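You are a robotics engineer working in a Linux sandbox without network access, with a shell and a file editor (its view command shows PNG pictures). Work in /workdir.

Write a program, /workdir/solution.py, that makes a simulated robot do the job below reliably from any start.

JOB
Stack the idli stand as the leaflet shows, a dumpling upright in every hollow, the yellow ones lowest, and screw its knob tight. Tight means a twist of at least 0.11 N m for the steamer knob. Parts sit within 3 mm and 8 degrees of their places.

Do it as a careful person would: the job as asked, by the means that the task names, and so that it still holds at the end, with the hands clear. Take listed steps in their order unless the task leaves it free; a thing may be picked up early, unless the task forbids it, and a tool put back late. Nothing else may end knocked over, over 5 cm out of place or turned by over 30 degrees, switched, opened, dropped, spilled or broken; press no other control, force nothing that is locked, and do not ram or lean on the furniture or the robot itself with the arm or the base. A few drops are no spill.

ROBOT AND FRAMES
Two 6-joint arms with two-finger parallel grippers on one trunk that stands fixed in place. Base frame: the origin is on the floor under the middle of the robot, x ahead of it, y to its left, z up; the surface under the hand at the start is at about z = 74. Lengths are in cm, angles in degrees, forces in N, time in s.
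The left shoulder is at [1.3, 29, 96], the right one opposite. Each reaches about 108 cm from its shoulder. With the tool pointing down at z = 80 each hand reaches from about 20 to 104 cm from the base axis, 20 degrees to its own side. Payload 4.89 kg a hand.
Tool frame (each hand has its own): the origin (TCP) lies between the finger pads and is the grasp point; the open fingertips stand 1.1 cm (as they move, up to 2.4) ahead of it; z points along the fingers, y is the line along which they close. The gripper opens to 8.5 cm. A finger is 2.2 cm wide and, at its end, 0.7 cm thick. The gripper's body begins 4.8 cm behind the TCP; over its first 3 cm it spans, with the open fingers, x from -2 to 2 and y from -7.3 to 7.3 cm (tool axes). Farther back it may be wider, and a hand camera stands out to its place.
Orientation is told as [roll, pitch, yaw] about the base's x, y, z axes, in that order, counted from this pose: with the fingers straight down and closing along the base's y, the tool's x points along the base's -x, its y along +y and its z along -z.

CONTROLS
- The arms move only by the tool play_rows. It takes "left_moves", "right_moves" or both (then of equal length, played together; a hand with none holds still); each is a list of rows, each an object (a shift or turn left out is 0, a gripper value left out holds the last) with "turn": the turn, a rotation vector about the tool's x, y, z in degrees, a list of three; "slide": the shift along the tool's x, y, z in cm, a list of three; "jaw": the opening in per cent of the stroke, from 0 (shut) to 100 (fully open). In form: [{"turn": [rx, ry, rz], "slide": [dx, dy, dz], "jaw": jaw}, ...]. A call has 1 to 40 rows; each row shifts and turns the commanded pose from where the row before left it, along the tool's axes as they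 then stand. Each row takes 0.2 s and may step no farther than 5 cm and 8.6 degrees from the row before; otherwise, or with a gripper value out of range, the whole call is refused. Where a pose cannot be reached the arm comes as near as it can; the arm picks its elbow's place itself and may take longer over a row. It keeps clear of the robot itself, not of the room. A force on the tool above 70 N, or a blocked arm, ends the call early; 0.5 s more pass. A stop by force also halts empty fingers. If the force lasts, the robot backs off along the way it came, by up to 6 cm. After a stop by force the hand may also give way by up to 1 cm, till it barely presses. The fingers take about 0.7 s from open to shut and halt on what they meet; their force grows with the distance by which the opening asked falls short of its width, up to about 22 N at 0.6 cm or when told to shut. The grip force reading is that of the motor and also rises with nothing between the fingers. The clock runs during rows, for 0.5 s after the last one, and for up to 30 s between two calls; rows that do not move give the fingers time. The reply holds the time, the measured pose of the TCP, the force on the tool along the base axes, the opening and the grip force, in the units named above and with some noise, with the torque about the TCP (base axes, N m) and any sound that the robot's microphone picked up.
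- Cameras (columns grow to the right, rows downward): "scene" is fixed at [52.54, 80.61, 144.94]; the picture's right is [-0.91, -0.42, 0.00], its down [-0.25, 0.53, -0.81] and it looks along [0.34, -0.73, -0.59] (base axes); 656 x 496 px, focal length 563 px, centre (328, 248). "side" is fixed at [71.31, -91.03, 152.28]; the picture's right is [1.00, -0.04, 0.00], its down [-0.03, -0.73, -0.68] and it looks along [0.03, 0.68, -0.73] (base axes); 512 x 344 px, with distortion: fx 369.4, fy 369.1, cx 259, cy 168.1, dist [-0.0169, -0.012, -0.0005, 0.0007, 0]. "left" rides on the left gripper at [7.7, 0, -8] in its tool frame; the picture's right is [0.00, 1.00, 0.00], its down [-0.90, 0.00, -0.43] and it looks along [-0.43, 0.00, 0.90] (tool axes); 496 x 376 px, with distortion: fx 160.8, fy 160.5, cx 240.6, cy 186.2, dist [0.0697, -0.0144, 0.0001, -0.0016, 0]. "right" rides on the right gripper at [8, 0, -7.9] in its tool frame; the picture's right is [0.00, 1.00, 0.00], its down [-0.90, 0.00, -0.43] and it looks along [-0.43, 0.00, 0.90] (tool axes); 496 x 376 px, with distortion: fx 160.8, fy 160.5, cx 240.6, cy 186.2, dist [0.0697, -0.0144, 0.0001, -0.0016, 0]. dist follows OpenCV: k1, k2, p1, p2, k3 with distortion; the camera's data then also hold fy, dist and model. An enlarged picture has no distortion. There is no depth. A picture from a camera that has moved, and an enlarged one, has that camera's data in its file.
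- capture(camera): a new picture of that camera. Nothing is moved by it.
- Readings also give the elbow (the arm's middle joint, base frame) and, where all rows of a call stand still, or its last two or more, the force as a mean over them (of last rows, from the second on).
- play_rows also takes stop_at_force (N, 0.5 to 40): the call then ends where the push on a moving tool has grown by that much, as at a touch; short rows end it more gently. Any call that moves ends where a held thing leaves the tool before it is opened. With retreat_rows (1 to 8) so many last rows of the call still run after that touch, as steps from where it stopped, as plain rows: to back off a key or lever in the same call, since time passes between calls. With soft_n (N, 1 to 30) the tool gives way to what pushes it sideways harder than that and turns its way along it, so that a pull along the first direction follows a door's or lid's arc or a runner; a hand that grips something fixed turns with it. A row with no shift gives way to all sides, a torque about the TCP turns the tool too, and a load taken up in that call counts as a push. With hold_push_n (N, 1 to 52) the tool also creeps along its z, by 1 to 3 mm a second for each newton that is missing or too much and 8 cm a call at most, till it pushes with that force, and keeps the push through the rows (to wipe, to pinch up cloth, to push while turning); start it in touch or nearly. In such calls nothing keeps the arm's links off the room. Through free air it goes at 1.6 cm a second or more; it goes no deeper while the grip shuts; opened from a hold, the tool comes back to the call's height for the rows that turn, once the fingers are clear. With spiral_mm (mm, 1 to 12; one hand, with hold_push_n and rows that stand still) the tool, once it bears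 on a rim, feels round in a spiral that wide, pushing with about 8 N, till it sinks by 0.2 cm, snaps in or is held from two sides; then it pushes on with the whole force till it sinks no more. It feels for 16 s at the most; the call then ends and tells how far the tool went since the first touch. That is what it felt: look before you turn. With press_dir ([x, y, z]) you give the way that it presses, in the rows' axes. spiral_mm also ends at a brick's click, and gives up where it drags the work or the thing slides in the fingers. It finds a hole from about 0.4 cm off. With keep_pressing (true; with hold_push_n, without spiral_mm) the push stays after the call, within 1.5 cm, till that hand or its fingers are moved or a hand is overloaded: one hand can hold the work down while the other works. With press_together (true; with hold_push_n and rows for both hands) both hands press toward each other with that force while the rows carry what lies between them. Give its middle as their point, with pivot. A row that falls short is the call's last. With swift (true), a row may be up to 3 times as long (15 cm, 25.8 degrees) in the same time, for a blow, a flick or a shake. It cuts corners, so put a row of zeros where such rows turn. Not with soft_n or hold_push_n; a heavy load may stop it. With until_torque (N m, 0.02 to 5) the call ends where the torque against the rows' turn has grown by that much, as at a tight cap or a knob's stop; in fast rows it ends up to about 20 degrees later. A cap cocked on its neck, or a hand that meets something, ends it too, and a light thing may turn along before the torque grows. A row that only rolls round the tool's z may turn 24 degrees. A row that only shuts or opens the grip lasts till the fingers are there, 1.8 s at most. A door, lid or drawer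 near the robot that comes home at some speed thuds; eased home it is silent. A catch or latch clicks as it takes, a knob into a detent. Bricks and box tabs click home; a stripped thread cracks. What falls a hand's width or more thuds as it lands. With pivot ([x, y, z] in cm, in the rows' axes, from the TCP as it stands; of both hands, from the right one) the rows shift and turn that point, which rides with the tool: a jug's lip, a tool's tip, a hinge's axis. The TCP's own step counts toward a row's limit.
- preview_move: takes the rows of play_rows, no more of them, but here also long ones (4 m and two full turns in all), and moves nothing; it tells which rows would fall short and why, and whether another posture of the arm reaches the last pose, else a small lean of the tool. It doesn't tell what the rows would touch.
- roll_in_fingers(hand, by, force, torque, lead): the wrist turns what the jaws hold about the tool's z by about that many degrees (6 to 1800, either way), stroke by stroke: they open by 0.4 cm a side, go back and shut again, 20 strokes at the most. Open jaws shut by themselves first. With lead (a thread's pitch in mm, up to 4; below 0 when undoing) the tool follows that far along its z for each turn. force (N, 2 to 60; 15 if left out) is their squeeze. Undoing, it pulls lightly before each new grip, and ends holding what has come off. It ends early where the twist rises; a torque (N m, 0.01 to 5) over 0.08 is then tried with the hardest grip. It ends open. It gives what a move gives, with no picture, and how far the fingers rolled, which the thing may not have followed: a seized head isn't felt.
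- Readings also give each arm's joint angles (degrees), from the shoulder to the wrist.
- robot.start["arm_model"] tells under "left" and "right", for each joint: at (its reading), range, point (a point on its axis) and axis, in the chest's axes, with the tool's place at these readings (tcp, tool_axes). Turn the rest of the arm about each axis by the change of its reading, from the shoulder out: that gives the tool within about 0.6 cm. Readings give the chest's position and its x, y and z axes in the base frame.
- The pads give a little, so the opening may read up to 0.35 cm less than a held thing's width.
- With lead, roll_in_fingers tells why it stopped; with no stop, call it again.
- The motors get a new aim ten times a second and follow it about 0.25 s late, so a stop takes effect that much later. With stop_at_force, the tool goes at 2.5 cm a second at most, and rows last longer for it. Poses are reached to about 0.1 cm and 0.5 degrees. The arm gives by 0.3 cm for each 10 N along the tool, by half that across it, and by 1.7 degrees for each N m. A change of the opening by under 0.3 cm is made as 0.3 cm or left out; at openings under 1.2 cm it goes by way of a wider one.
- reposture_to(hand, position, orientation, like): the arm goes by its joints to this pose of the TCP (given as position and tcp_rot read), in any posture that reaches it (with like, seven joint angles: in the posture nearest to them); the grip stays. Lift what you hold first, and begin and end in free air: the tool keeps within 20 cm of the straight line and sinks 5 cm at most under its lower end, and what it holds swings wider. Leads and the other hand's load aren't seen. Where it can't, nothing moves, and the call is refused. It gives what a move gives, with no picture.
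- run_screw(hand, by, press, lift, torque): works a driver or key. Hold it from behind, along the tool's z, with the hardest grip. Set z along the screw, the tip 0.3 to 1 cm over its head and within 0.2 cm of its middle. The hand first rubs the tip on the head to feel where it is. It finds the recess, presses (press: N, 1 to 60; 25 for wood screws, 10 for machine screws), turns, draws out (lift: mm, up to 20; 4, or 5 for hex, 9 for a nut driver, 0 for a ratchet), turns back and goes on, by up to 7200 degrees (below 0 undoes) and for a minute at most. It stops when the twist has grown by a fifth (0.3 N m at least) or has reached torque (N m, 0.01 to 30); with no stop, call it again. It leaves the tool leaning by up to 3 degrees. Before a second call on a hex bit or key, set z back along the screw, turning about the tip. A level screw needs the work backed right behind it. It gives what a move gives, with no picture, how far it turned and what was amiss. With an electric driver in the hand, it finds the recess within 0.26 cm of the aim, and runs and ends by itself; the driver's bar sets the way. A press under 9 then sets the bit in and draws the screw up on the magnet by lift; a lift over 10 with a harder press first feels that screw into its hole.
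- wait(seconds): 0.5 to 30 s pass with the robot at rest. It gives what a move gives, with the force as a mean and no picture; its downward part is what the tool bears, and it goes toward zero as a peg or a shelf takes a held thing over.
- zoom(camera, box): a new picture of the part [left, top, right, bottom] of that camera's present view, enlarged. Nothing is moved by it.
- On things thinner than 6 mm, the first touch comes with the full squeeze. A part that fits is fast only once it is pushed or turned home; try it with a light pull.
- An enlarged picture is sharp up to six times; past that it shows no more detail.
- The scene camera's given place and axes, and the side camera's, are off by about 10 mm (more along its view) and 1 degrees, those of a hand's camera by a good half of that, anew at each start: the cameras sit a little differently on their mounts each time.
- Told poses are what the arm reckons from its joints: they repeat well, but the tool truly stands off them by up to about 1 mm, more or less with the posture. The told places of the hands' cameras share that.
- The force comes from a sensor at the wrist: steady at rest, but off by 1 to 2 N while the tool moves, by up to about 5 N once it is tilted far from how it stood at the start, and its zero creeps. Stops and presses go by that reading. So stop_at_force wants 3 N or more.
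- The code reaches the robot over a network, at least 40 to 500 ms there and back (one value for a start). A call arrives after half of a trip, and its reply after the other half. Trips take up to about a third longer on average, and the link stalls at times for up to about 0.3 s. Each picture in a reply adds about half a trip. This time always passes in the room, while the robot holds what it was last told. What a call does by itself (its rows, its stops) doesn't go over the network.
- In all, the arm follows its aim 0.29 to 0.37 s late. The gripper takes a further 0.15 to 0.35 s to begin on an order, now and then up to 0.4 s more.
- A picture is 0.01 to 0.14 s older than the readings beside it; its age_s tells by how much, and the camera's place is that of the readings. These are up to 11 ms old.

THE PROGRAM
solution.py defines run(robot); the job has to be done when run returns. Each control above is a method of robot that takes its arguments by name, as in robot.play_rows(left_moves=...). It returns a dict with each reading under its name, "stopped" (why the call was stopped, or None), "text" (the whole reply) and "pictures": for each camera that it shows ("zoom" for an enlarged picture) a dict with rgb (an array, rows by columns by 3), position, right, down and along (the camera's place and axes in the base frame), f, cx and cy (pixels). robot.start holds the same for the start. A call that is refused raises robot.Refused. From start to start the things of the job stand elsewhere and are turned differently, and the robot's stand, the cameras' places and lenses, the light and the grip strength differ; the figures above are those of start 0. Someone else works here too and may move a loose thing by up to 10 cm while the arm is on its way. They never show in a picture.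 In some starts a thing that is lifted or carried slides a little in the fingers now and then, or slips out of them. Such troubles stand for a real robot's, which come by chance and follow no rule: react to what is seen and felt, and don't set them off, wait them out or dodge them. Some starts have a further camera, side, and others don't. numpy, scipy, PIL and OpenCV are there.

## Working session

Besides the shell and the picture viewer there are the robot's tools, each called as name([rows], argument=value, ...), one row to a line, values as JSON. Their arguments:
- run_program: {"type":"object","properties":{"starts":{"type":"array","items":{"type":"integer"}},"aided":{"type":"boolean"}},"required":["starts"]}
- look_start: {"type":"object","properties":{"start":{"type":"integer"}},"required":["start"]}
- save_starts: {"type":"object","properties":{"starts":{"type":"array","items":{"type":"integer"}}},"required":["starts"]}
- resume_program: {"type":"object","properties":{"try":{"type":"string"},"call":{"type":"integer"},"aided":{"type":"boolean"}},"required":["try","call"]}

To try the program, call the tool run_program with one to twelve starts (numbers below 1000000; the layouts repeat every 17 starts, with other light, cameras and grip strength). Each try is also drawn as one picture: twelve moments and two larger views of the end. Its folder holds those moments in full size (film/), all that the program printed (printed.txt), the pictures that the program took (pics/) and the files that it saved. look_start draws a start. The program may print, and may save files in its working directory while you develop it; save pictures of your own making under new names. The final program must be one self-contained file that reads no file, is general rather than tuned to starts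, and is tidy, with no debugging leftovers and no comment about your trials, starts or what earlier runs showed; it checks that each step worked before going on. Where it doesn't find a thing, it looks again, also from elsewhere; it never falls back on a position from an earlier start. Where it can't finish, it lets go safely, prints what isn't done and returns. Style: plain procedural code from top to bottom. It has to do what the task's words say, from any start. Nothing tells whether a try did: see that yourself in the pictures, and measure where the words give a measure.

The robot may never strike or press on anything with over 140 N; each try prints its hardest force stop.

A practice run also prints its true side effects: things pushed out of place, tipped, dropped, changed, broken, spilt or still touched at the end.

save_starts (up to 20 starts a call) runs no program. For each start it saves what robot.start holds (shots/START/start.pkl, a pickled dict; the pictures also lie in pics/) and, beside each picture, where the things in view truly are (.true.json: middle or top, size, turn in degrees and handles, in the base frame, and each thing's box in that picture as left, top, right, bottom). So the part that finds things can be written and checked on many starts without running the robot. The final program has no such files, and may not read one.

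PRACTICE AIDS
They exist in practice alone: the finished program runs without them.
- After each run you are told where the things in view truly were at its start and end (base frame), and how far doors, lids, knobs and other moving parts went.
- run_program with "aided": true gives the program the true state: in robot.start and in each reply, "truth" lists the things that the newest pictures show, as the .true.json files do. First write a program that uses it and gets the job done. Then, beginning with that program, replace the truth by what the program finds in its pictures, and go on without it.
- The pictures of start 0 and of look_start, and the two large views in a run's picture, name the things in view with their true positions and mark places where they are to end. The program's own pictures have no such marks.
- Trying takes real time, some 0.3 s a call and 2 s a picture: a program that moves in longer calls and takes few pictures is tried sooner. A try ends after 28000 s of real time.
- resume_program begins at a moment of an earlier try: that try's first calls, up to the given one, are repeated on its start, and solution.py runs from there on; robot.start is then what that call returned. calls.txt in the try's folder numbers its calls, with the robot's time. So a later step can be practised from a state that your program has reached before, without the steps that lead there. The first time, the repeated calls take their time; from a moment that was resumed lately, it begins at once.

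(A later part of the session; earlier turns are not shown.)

```bash
cd /workdir; cat runs/030_start34/g.txt; echo; cat runs/030_start17/g.txt
```

```text
pointed a thing is no longer where it was seen
round mv0.02 [3.48] 3.52/0.5 3.52/1.0 x -0.01 0.00 z 0.01 0.01 d0.00; mv0.10 [3.45] 3.48/0.9 3.44/0.6 x -0.01 -0.03 z 0.01 -0.01 d-0.01; mv0.04 [3.42] 3.36/3.0 3.29/0.6 x 0.03 0.00 z -0.02 0.04 d0.00;
pointed mv0.05 [3.49] 3.55/0.0 3.55/0.2 x -0.03 0.01 z 0.03 0.01 d0.00; mv0.13 [3.46] 3.48/0.4 3.48/0.5 x -0.00 -0.01 z 0.02 0.04 d0.01; mv0.08 [3.44] 3.48/0.6 3.48/0.8 x 0.00 -0.00 z -0.03 -0.02 d-0.01;
round mv0.01 [3.48] 3.55/0.6 3.55/0.7 x -0.01 0.00 z -0.04 -0.05 d-0.00; mv0.02 [3.45] 3.48/0.9 3.48/0.7 x -0.01 -0.01 z -0.05 -0.05 d0.00; mv0.16 [3.42] 3.29/0.1 3.48/0.6 x 0.00 -0.01 z -0.10 -0.11 d0.03;
pointed mv0.01 [3.49] 3.55/0.2 3.55/0.5 x 0.01 0.03 z 0.35 0.36 d0.01; mv0.20 [3.46] 3.48/0.4 3.48/0.8 x -0.00 0.01 z -0.03 0.07 d0.00; mv0.16 [3.44] 3.48/0.3 3.48/0.5 x 0.02 0.04 z 0.01 0.12 d-0.01;
pointed mv0.01 [3.49] 3.55/0.4 3.55/0.3 x -0.02 -0.01 z -0.10 -0.13 d-0.02; mv0.04 [3.46] 3.48/0.7 3.48/0.0 x 0.02 0.01 z 0.03 0.01 d-0.01; mv0.15 [3.44] 3.48/0.4 3.48/0.2 x 0.04 0.03 z 0.01 -0.02 d-0.01;
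pointed mv0.03 [3.49] 3.55/0.4 3.55/0.0 x 0.00 0.04 z -0.05 -0.03 d0.00; mv0.24 [3.46] 3.48/0.7 3.48/0.1 x 0.03 0.04 z 0.02 0.16 d-0.02; mv0.20 [3.44] 3.48/0.7 3.48/0.5 x 0.01 0.01 z -0.03 0.06 d0.01;
pointed mv0.06 [3.49] 3.55/0.2 3.55/0.3 x -0.03 -0.00 z -0.08 -0.10 d-0.01; mv0.18 [3.46] 3.48/0.5 3.48/0.5 x -0.03 -0.02 z 0.05 0.02 d-0.03; mv0.12 [3.44] 3.48/0.4 3.48/0.1 x -0.03 -0.03 z 0.11 0.09 d0.02;

pointed mv0.03 [3.49] 3.56/0.8 3.56/0.5 x -0.01 -0.15 z 0.02 0.06 d-0.01; mv0.08 [3.46] 3.48/0.9 3.48/0.8 x 0.03 -0.12 z 0.02 0.10 d-0.00; mv0.09 [3.44] 3.51/0.1 3.48/0.6 x -0.02 -0.12 z 0.11 0.07 d-0.00;
round mv0.04 [3.48] 3.51/0.7 3.51/0.5 x -0.04 -0.03 z 0.02 0.00 d0.00; mv0.11 [3.45] 3.51/0.4 3.51/0.4 x 0.02 0.02 z 0.01 0.01 d0.01; mv0.04 [3.42] 3.48/0.6 3.43/0.7 x 0.01 0.05 z 0.03 0.02 d0.00;
pointed mv0.04 [3.49] 3.56/0.1 3.56/0.4 x 0.01 0.01 z -0.01 0.03 d-0.00; mv0.07 [3.46] 3.48/0.7 3.48/0.7 x -0.04 0.00 z 0.03 0.01 d-0.00; mv0.05 [3.44] 3.48/0.5L 3.48/0.0 x 0.01 0.03 z -0.03 -0.04 d-0.00;
round mv0.02 [3.48] 3.56/0.4 3.56/0.3 x -0.01 0.03 z 0.04 0.05 d0.00; mv0.06 [3.45] 3.48/0.4 3.48/0.5 x 0.00 -0.02 z 0.06 0.08 d0.01; mv0.04 [3.42] 3.48/0.2L 3.48/0.4 x -0.00 0.00 z 0.06 0.04 d-0.00;
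pointed mv0.03 [3.49] 3.51/1.1 3.51/0.1 x 0.00 -0.13 z -0.01 0.16 d-0.01; mv0.07 [3.46] 3.51/0.1 3.51/0.0 x -0.31 -0.00 z 6.73 -0.79 d-0.00; mv0.53 [3.44] 3.48/0.6 3.48/0.6 x 0.02 -0.09 z 0.01 0.02 d-0.01;
pointed mv0.03 [3.49] 3.56/0.8 3.56/0.4 x -0.04 -0.01 z -0.05 -0.04 d0.01; mv0.05 [3.46] 3.48/0.2 3.48/0.3 x -0.03 -0.03 z -0.09 -0.15 d-0.01; mv0.08 [3.44] 3.51/0.1L 3.51/0.4 x 0.00 0.03 z -0.01 -0.06 d-0.01;
pointed mv0.07 [3.49] 3.51/0.3 3.51/0.5 x -0.02 -0.04 z -0.04 -0.06 d-0.01; mv0.07 [3.46] 3.48/0.8 3.48/0.8 x -0.03 -0.05 z -0.01 -0.04 d-0.02; mv0.05 [3.44] 3.48/0.2 3.48/0.6 x 0.03 0.02 z -0.01 -0.03 d-0.05;
pointed mv0.03 [3.49] 3.56/0.1 3.56/0.3 x -0.01 -0.01 z -0.03 -0.09 d-0.03; mv0.03 [3.46] 3.48/0.5 3.48/0.1 x -0.03 -0.01 z 0.01 -0.02 d-0.02; mv0.02 [3.44] 3.59/0.0L 3.51/0.2 x 0.01 0.01 z -0.05 -0.03 d-0.04;
```

```bash
cd /workdir; wc -l src/*.py dev/*.py; cat dev/build.sh; cat dev/sub.py; cat src/00_head.py src/10_geometry.py
```

```text
    60 src/00_head.py
   201 src/10_geometry.py
   101 src/20_motion.py
   115 src/30_camera.py
   175 src/40_plates.py
   208 src/50_survey.py
   130 src/60_shapes.py
   329 src/70_handling.py
   168 src/75_stand.py
   278 src/80_rims.py
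    51 src/95_main.py
    43 dev/ba.py
    74 dev/base.py
    44 dev/dbg.py
    39 dev/e1.py
    37 dev/e2.py
    48 dev/e3.py
    24 dev/e4.py
    30 dev/e5.py
     8 dev/full.py
    14 dev/g1.py
    18 dev/g2.py
    13 dev/g3.py
     5 dev/g4.py
    16 dev/g5.py
    25 dev/g6.py
    25 dev/g7.py
    11 dev/mkcal.py
    22 dev/off.py
    10 dev/ol.py
    13 dev/r1.py
    28 dev/r2.py
    22 dev/r3.py
    10 dev/s1.py
    25 dev/s2.py
     7 dev/show.py
    13 dev/sub.py
  2440 total
#!/bin/bash
cd /workdir; cat src/*.py > solution.py
if [ -n "$1" ]; then cat dev/dbg.py >> solution.py; for f in "$@"; do cat dev/$f.py >> solution.py; done; fi
python3 -c "import ast;ast.parse(open('solution.py').read())"
def sub(f,a,b,n=1):
    import glob
    f=glob.glob('/workdir/src/%s*'%f)[0]
    s=open(f).read(); assert s.count(a)>=1,(f,a); assert n==0 or s.count(a)==n,(f,a,s.count(a)); open(f,'w').write(s.replace(a,b))
def redef(f,name,text):
    import glob,re
    f=glob.glob('/workdir/src/%s*'%f)[0]; s=open(f).read()
    m=re.search(r'^def %s\(.*?(?=^\S|\Z)'%name,s.replace('\ndef %s('%name,'\ndef %s('%name),re.S|re.M) 
    start=s.index('def %s('%name) if s.startswith('def %s('%name) else s.index('\ndef %s('%name)+1
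    m=re.search(r'\n\n\n(?=\S)',s[start:]); end=start+m.start()+1 if m else len(s)
    if text: s=s[:start]+text.strip('\n')+'\n'+s[end:]
    else: s=s[:start-2]+s[end:]
    open(f,'w').write(s)
"""Stacks the idli stand: spacers, plates and dumplings in the leaflet's order, then the knob.

Lengths are in cm and angles in degrees. A pose is a 4 x 4 matrix in the base frame.
"""
import itertools

import cv2
import numpy as np
from scipy import ndimage
from scipy.optimize import least_squares
from scipy.spatial.transform import Rotation

HANDS = ("right", "left")
UP = np.array([0.0, 0.0, 1.0])

# The arms.
UPPER_ARM, FOREARM, WRIST_SIDE, WRIST_LINK, TOOL_LENGTH = 42.5, 39.2, 13.4, 10.0, 24.2
FULL_REACH = 81.2
WRIST_TURN = 168.0
STROKE = 8.5
FINGERS_DOWN = np.diag([-1.0, 1.0, -1.0, 1.0])

# The parts.
FOOT_RADIUS, BOSS_HEIGHT, ROD_RADIUS, TIP_RADIUS, ROD_HEIGHT = 6.6, 1.2, 0.3, 0.18, 15.85
SPACER_RADIUS, BORE_RADIUS = 1.0, 0.35
SPACER_HEIGHT = {"short": 2.0, "long": 4.4}
PLATE_RADIUS, DECK_HEIGHT, DECK_THICKNESS, RIM_HEIGHT = 9.15, 1.5, 0.3, 0.9
HOLLOW_OFFSET, HOLLOW_RADIUS, HOLLOW_DEPTH = 5.2, 3.1, 1.2
STEAM_HOLES = np.array([[r * np.cos(np.radians(a + b)), r * np.sin(np.radians(a + b)), 0.0]
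                        for a in (0, 90, 180, 270) for r, b in ((2.4, 0), (6.6, 0), (7.7, 6), (7.7, -6))])
BOARD_HEIGHT, LEAFLET_HEIGHT, LEAFLET_SLOPE = 1.0, 32.0, 0.25
PROFILES = {"round": [[(0, 0), (1.04, 0), (1.55, 0.39), (1.8, 1.09), (1.75, 1.79), (1.4, 2.5), (0.79, 2.91), (0, 3.03)]],
            "pointed": [[(0, 0), (1.1, 0), (1.54, 0.42), (1.74, 1.14), (1.59, 1.95), (0.27, 3.52), (0, 3.69)]],
            "short": [[(0, 0), (1.0, 0), (1.0, 2.0), (0, 2.0)]],
            "long": [[(0, 0), (1.0, 0), (1.0, 4.4), (0, 4.4)]],
            "knob": [[(0, 0), (0.88, 0), (0.88, 1.4), (0, 1.4)],
                     [(0, 0.8), (0.88, 0.8), (1.46, 1.39), (1.46, 2.29), (1.19, 2.63), (0, 2.63)]]}

# How high above its base each small thing is gripped, how wide it is there, and where that point lies in the tool.
WAIST = {"round": 1.35, "pointed": 1.3, "short": 1.45, "long": 3.3, "knob": 1.85}
WIDTH = {"round": 3.6, "pointed": 3.5, "short": 2.0, "long": 2.0, "knob": 2.9}
GRIP_POINT = {"round": (-0.4, 0, 1.45), "pointed": (-0.45, 0, 1.5), "short": (0, 0, 1.7), "long": (0, 0, 1.4),
              "knob": (0, 0, 1.7)}
RESTING = {"round": (0, 55, 106, 157), "pointed": (0, 101, 130), "short": (0, 90), "long": (0, 90), "knob": (0, 67, 90, 180)}
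DUMPLINGS = ("round", "pointed")
SOFT_GRIP, RELEASE_HEIGHT = 1.5, 0.6
TIGHT, LEAD = 0.11, 1.0

# With the tool leaning this far, its camera looks straight down on what the fingers hold.
LEAN = 40.0
PITCHES = np.arange(-45, 51, 5)
RIM_LEAN, RIM_GRIP_HEIGHT = 25.0, 0.3
TRAVEL_HEIGHT = 23.0
CELL = 0.25

S = {}


class Failed(Exception):
    """A step did not work."""


# ---------------------------------------------------------------- geometry

def unit(v):
    return v / np.linalg.norm(v, axis=-1, keepdims=True)


def wrap(angle, period=360.0):
    return (angle + period / 2) % period - period / 2


def heading(angle):
    return np.array([np.cos(np.radians(angle)), np.sin(np.radians(angle)), 0.0])


def bearing(v):
    return np.degrees(np.arctan2(v[1], v[0]))


def span(a, b):
    """The level distance between two points."""
    return np.hypot(a[0] - b[0], a[1] - b[1])


def frame(place=(0, 0, 0), turn=(0, 0, 0)):
    """The pose at a place, turned by a rotation vector."""
    pose = np.eye(4)
    pose[:3, :3] = Rotation.from_rotvec(np.radians(turn)).as_matrix()
    pose[:3, 3] = place
    return pose


def turn_of(pose):
    return np.degrees(Rotation.from_matrix(pose[:3, :3]).as_rotvec())


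def apply(pose, points):
    return np.asarray(points, float) @ pose[:3, :3].T + pose[:3, 3]


def shifted(pose, shift):
    moved = pose.copy()
    moved[:3, 3] += shift
    return moved


def tool_pose(place, roll, pitch, yaw, point=(0, 0, 0)):
    """The pose of a tool that has its given point at a place."""
    pose = np.eye(4)
    pose[:3, :3] = Rotation.from_euler("xyz", [roll, pitch, yaw], degrees=True).as_matrix()
    pose = pose @ FINGERS_DOWN
    pose[:3, 3] = np.asarray(place, float) - pose[:3, :3] @ np.asarray(point, float)
    return pose


def at_height(place, height):
    """The point over a place, so high above the table."""
    return np.array([place[0], place[1], S["table"] + height])


# ---------------------------------------------------------------- reach and clearance

def posture(hand, pose):
    """How far the arm is stretched, how far its wrist is turned, its bearing and points along its links."""
    side = 1.0 if hand == "right" else -1.0
    shoulder = S["shoulder"][hand]
    wrist = pose[:3, 3] - TOOL_LENGTH * pose[:3, 2]
    way = bearing(wrist - shoulder) - side * np.degrees(np.arcsin(min(1.0, WRIST_SIDE / span(wrist, shoulder))))
    ahead, across = heading(way), heading(way + 90)
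    link = unit(np.cross(pose[:3, 2], across))
    bend = wrist - WRIST_LINK * link
    end = bend - side * WRIST_SIDE * across
    stretch = np.linalg.norm(end - shoulder)
    twist = np.degrees(np.arctan2(np.cross(link, pose[:3, 0]) @ pose[:3, 2], -link @ pose[:3, 0]))
    rise = np.arctan2(end[2] - shoulder[2], (end - shoulder) @ ahead) + np.arccos(np.clip(
        (UPPER_ARM ** 2 + stretch ** 2 - FOREARM ** 2) / (2 * UPPER_ARM * stretch), -1, 1))
    elbow = shoulder + UPPER_ARM * (np.cos(rise) * ahead + np.sin(rise) * UP)
    links = np.vstack([np.linspace(pose[:3, 3] - 17 * pose[:3, 2], wrist, 3), np.linspace(wrist, bend, 3),
                       np.linspace(bend, end, 4), np.linspace(end, elbow, 10)])
    return stretch, twist, way, links


def reachable(hand, pose):
    stretch, twist, _, _ = posture(hand, pose)
    return 25 < stretch < FULL_REACH and abs(twist) < WRIST_TURN


def angles_of(hand, pose):
    """Roll, pitch and yaw of a pose, the yaw counted the way that the wrist has to turn."""
    angles = Rotation.from_matrix((pose @ FINGERS_DOWN)[:3, :3]).as_euler("xyz", degrees=True)
    _, twist, way, _ = posture(hand, pose)
    angles[2] = way + twist + wrap(angles[2] - way - twist)
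    return angles


def fingertip(opening):
    """How far the fingertips stand ahead of the TCP."""
    return np.sqrt(5.715 ** 2 - (opening / 2 - 0.55) ** 2) - 3.295


def hand_boxes(opening):
    """Boxes round the fingers, the body and the camera, as ranges along the tool's axes."""
    tip, pad = fingertip(opening), opening / 2
    finger = [((-1.1, 1.1), (pad, pad + 0.7), (tip - 3.8, tip)),
              ((-0.9, 0.9), (pad, pad + 1.3), (tip - 4.6, tip - 0.7)),
              ((-1.8, 1.8), (pad - 0.3, pad + 3.0), (-5.0, tip - 4.0))]
    other = [(x, (-y[1], -y[0]), z) for x, y, z in finger]
    width = 6.5 + 0.1 * opening
    return finger + other + [((-2.0, 2.0), (-width, width), (-10.0, -4.8)), ((-4.0, 4.0), (-4.3, 4.3), (-17.0, -10.0)),
                             ((-5.8, -3.2), (-1.7, 1.7), (-12.9, -8.4)), ((3.8, 10.3), (-1.7, 1.7), (-13.0, -8.5))]


def hand_points(opening):
    key = ("hand", round(opening, 1))
    if key not in S:
        points = []
        for box in hand_boxes(opening):
            grid = np.stack(np.meshgrid(*[np.linspace(a, b, int((b - a) / 1.1) + 2) for a, b in box]), -1).reshape(-1, 3)
            points.append(grid[((grid == grid.min(0)) | (grid == grid.max(0))).any(1)])
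        S[key] = np.vstack(points)
    return S[key]


def outline_of(thing):
    """Upright cylinders round a thing, as (x, y, radius, height)."""
    x, y = thing["at"][:2]
    if thing["kind"] == "plate":
        return [(x, y, PLATE_RADIUS, DECK_HEIGHT + RIM_HEIGHT)]
    if thing["kind"] != "foot":
        return [(x, y, 1.9 if thing["kind"] in DUMPLINGS else 1.5, 5.4)]
    return [(x, y, FOOT_RADIUS, BOSS_HEIGHT), (x, y, SPACER_RADIUS, S["stack"]), (x, y, ROD_RADIUS, ROD_HEIGHT)]


def obstacles(skip):
    """Upright cylinders (x, y, radius, z of the top) round the things on the table and on the stand.

    Skip is a thing, or "rod" for work along the rod, or "hollow" for work in the top plate's hollows.
    """
    cylinders = [(0.0, 0.0, 0.0, 0.0)] + [part for thing in S["things"] if thing is not skip
                                          for part in outline_of(thing)[:1 if skip == "rod" else None]]
    if S["tiers"]:
        deck = S["tiers"][-1]["deck"]
        cylinders.append((*S["foot"]["at"][:2], PLATE_RADIUS, deck + (-2.5 if skip == "hollow" else RIM_HEIGHT)))
        for index in S["tiers"][-1]["filled"]:
            cylinders += [(*hollow(index)[:2], 1.8, deck + 1.2), (*hollow(index)[:2], 1.0, deck + 2.4)]
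    return np.array(cylinders) + [0, 0, 0, S["table"]]


def hollow(index):
    """The middle of the bottom of a hollow of the top plate."""
    tier = S["tiers"][-1]
    return at_height(S["foot"]["at"], tier["deck"] - HOLLOW_DEPTH) + HOLLOW_OFFSET * heading(tier["yaw"] + 45 + 90 * index)


def outside(out, over):
    """The distance from a body, given the distances from its side and its top."""
    return np.where((out > 0) & (over > 0), np.hypot(out, over), np.maximum(out, over))


def leaflet_gap(points):
    if "leaflet" not in S:
        return np.full(len(points), np.inf)
    front, right, left = S["leaflet"]
    height = points[:, 2] - S["table"]
    beside = np.maximum(right - points[:, 1], points[:, 1] - left)
    return outside(outside(front + LEAFLET_SLOPE * height - points[:, 0], beside), height - LEAFLET_HEIGHT)


def board_gap(points):
    if "board" not in S:
        return np.full(len(points), np.inf)
    pose, half = S["board"]
    local = apply(np.linalg.inv(pose), points)
    return outside((np.abs(local[:, :2]) - half).max(1), local[:, 2])


def gaps(points, skip=None):
    """The distance of each point from the nearest thing."""
    cylinders = obstacles(skip)
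    out = np.hypot(points[:, None, 0] - cylinders[:, 0], points[:, None, 1] - cylinders[:, 1]) - cylinders[:, 2]
    return np.minimum(outside(out, points[:, None, 2] - cylinders[:, 3]).min(1), leaflet_gap(points))


def clearance(hand, pose, opening, skip=None):
    """How near the hand and the arm come to the things on the table. The fingertips may come near the table."""
    local, links = hand_points(opening), posture(hand, pose)[3]
    points = apply(pose, local)
    ground = np.minimum(points[:, 2] - S["table"], board_gap(points)) + np.where(local[:, 2] > -1.5, 0.6, -0.2)
    return min(gaps(points, skip).min(), ground.min(), gaps(links, skip).min() - 6.5, links[:, 2].min() - S["table"] - 7.5)


def apart(hand, pose, other_pose):
    """How near an arm comes to the other one."""
    mine, other = (np.vstack([posture(h, p)[3], apply(p, [(0, 0, -2), (0, 0, -9), (5, 0, -10)])])
                   for h, p in ((hand, pose), (other_hand(hand), other_pose)))
    return np.linalg.norm(mine[:, None] - other, axis=2).min() - 13.0


def other_hand(hand):
    return HANDS[1 - HANDS.index(hand)]
```

```bash
cd /workdir; cat src/20_motion.py src/30_camera.py
```

```text
# ---------------------------------------------------------------- motion

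def reading(hand, name):
    return np.array(S["reply"][hand + "_" + name], float)


def pose_of(hand):
    return tool_pose(reading(hand, "position"), *reading(hand, "tcp_rot"))


def opening_of(hand):
    return float(reading(hand, "opening"))


def note(hand, reply):
    """Keeps a reply, and where it leaves the hand. True if the call was stopped."""
    S["reply"] = reply
    drift(hand)
    S["aim"][hand] = pose_of(hand)
    return bool(reply["stopped"])


def follow(hand, poses, step=4.5, opening=None, **options):
    """Moves the tool through poses, in rows of at most the given step. True if it was stopped on the way."""
    rows, last = [], S["aim"][hand]
    for pose in poses:
        change = np.linalg.inv(last) @ pose
        turn = turn_of(change)
        count = int(max(np.linalg.norm(change[:3, 3]) / step, np.linalg.norm(turn) / 8.3)) + 1
        for i in range(count):
            slide = frame(turn=-turn * i / count)[:3, :3] @ change[:3, 3] / count
            rows.append({"slide": slide.tolist(), "turn": (turn / count).tolist()})
        last = pose
    if opening is not None:
        rows[0]["jaw"] = 100 * opening / STROKE
    if not options:
        rows.append({})
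    for first in range(0, len(rows), 40):
        for row in rows[first:first + 40]:
            S["aim"][hand] = S["aim"][hand] @ frame(row.get("slide", (0, 0, 0)), row.get("turn", (0, 0, 0)))
        if note(hand, S["robot"].play_rows(**{hand + "_moves": rows[first:first + 40]}, **options)):
            return True
    return False


def move(hand, poses, step=4.5, opening=None):
    """A move through free air."""
    if follow(hand, poses, step, opening):
        raise Failed("the %s hand was %s" % (hand, S["reply"]["stopped"]))


def set_jaw(hand, opening):
    note(hand, S["robot"].play_rows(**{hand + "_moves": [{"jaw": 100 * opening / STROKE}, {}]}))


def raised(pose):
    """A pose brought up to where the hand passes over everything."""
    return shifted(pose, UP * max(0.0, S["table"] + TRAVEL_HEIGHT - pose[2, 3]))


def drawn_in(hand, pose):
    """A pose drawn toward the shoulder till it is in reach and clear of the leaflet."""
    for _ in range(80):
        stretch, _, _, links = posture(hand, pose)
        points = apply(pose, np.vstack([hand_points(STROKE), S["load"][hand]]))
        gap = min(leaflet_gap(links).min() - 7.0, leaflet_gap(points).min() - 1.0)
        if stretch < FULL_REACH and gap > 0:
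            break
        pose = shifted(pose, 0.5 * heading(bearing(S["shoulder"][hand] - pose[:3, 3])))
    return pose


def glide(hand, start, goal, step=4.0):
    """Poses from one pose to another that turn the wrist the way it can go and stay in reach."""
    first, last = angles_of(hand, start), angles_of(hand, goal)
    count = int(max(np.linalg.norm(goal[:3, 3] - start[:3, 3]) / step, np.linalg.norm(last - first) / (1.9 * step))) + 1
    return [drawn_in(hand, tool_pose(start[:3, 3] + (goal[:3, 3] - start[:3, 3]) * i / count,
                                     *(first + (last - first) * i / count))) for i in range(1, count)] + [goal]


def route(hand, goal, step=4.0):
    """Poses that lead up, across and down to a goal."""
    start = S["aim"][hand]
    stops = [start, drawn_in(hand, raised(start)), drawn_in(hand, raised(goal)), goal]
    return [pose for a, b in zip(stops, stops[1:]) if not np.allclose(a, b) for pose in glide(hand, a, b, step)] or [goal]


def park(hand):
    """Takes a hand out of the other's way."""
    place = at_height(S["shoulder"][hand] + [42, 12 if hand == "left" else -12, 0], TRAVEL_HEIGHT + 5)
    if span(place, S["aim"][hand][:3, 3]) > 1:
        move(hand, route(hand, tool_pose(place, 0, 0, np.clip(angles_of(hand, S["aim"][hand])[2], -120, 120))))


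def travel(hand, goal, step=4.0, opening=None, beside=False):
    """Goes to a pose over the things. The other hand makes room, unless this one is to work beside it."""
    if not beside:
        park(other_hand(hand))
    move(hand, route(hand, goal, step), step + 0.5, opening)


# ---------------------------------------------------------------- cameras

def told_camera(picture):
    pose = np.eye(4)
    pose[:3, :3] = np.column_stack([picture["right"], picture["down"], picture["along"]])
    pose[:3, 3] = picture["position"]
    return pose


def mount_of(hand):
    """The pose of a hand's camera in the tool frame."""
    return S["mount"][hand] @ S["mount_error"][hand]


def project(view, points):
    local = apply(np.linalg.inv(view["camera"]), points)
    return view["f"] * local[..., :2] / np.maximum(local[..., 2:], 0.1) + view["centre"]


def rays(view, pixels):
    flat = (np.asarray(pixels, float) - view["centre"]) / view["f"]
    return unit(np.concatenate([flat, np.ones_like(flat[..., :1])], -1) @ view["camera"][:3, :3].T)


def onto_plane(view, pixels, point, normal=UP):
    """Where the lines of sight through pixels meet a plane."""
    eye, ways = view["camera"][:3, 3], rays(view, pixels)
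    return eye + ways * (((point - eye) @ normal) / (ways @ normal))[..., None]


def sample(image, pixels):
    pixels = pixels.astype(np.float32)
    return cv2.remap(image, pixels[..., 0], pixels[..., 1], cv2.INTER_LINEAR, borderMode=cv2.BORDER_REPLICATE)


def look(hand, point, radius):
    """An enlarged picture of what lies within a radius of a point."""
    lens = S["robot"].start["pictures"][hand]
    height, width = lens["rgb"].shape[:2]
    local = apply(np.linalg.inv(pose_of(hand) @ mount_of(hand)), point)
    ball = local + radius * unit(np.array([d for d in itertools.product((-1.0, 0.0, 1.0), repeat=3) if any(d)]))
    flat = ball[:, :2] / np.maximum(ball[:, 2:], 0.1)
    pixels = flat * lens["f"] + [lens["cx"], lens["cy"]]
    size = np.array([width, height])
    half = size / 2 * np.clip((np.ptp(pixels, axis=0) / size).max(), 1 / 6, 0.9)
    middle = np.clip((pixels.min(0) + pixels.max(0)) / 2, half, size - half)
    box = [int(round(v)) for v in np.concatenate([middle - half, middle + half])]
    picture = S["robot"].zoom(camera=hand, box=box)["pictures"]["zoom"]
    told = told_camera(picture)
    return corrected({"hand": hand, "raw": picture["rgb"], "told": told, "tool": told @ np.linalg.inv(S["mount"][hand]),
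                      "f": np.array([picture["f"], picture.get("fy", picture["f"])]),
                      "centre": np.array([picture["cx"], picture["cy"]]), "opening": opening_of(hand)})


def corrected(view):
    """A view with what is known by now of its camera's mount and colour cast."""
    view = dict(view, camera=view["told"] @ S["mount_error"][view["hand"]],
                rgb=(view["raw"] / S["white"][view["hand"]]).astype(np.float32))
    return dict(view, free=free_of_hand(view))


def free_of_hand(view):
    """A mask of the pixels that the hand's own fingers leave free."""
    free = np.ones(view["rgb"].shape[:2], np.uint8)
    for box in hand_boxes(view["opening"])[:7]:
        corners = apply(view["tool"], list(itertools.product(*box)))
        cv2.fillConvexPoly(free, cv2.convexHull(np.clip(project(view, corners), -9000, 9000).astype(np.int32)), 0)
    return free


def in_sight(hand, pose, point, radius):
    """Whether the camera of a hand at a pose shows all round a point, clear of the fingers."""
    x, y, z = apply(np.linalg.inv(pose @ mount_of(hand)), point)
    return z > 0 and abs(x) + 1.6 * radius < 1.25 * z and -1.0 * z < y - 1.4 * radius and y + radius < 0.33 * z


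def viewpoint(hand, point, eye, radius, pitches=(LEAN, 20, 0), yaws=None, other_poses=()):
    """A pose that puts a hand's camera at or near the eye's place and shows a point, or None."""
    _, pitch_now, yaw_now = angles_of(hand, S["aim"][hand])
    choices = []
    for pitch in pitches:
        for yaw in yaw_now + np.arange(-180, 180, 20) if yaws is None else yaws:
            wanted = tool_pose(eye, 0, pitch, yaw, mount_of(hand)[:3, 3])
            pose = drawn_in(hand, wanted)
            if reachable(hand, pose) and in_sight(hand, pose, point, radius):
                room = min([12.0] + [apart(hand, pose, other) for other in other_poses])
                cost = abs(angles_of(hand, pose)[2] - yaw_now) + abs(pitch - pitch_now) - 30 * room
                choices += [(cost + 30 * span(pose[:3, 3], wanted[:3, 3]), pose)] if room > 1 else []
    for _, pose in sorted(choices, key=lambda choice: choice[0]):
        if all(clearance(hand, step, STROKE) > 1.5 for step in (pose, drawn_in(hand, raised(pose)))):
            return pose
    return None


def go_and_see(hand, point, eye, radius, **options):
    """Takes a picture of a point from the eye's place or near it. None if the hand cannot get there."""
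    pose = viewpoint(hand, point, eye, radius, **options)
    if pose is None:
        return None
    travel(hand, pose, opening=STROKE)
    return look(hand, point, radius)


def set_up(robot):
    start = robot.start
    S.clear()
    S.update(robot=robot, reply=start, table=74.0, things=[], tiers=[], stack=BOSS_HEIGHT,
             shoulder={}, aim={}, mount={}, mount_error={}, white={}, load={}, held={})
    for hand in HANDS:
        S["shoulder"][hand] = np.add(start["chest position"], start["arm_model"][hand]["point"][0])
        S["aim"][hand] = pose_of(hand)
        S["mount"][hand] = np.linalg.inv(pose_of(hand)) @ told_camera(start["pictures"][hand])
        S["mount_error"][hand], S["white"][hand], S["load"][hand] = np.eye(4), np.ones(3), np.zeros((0, 3))
```

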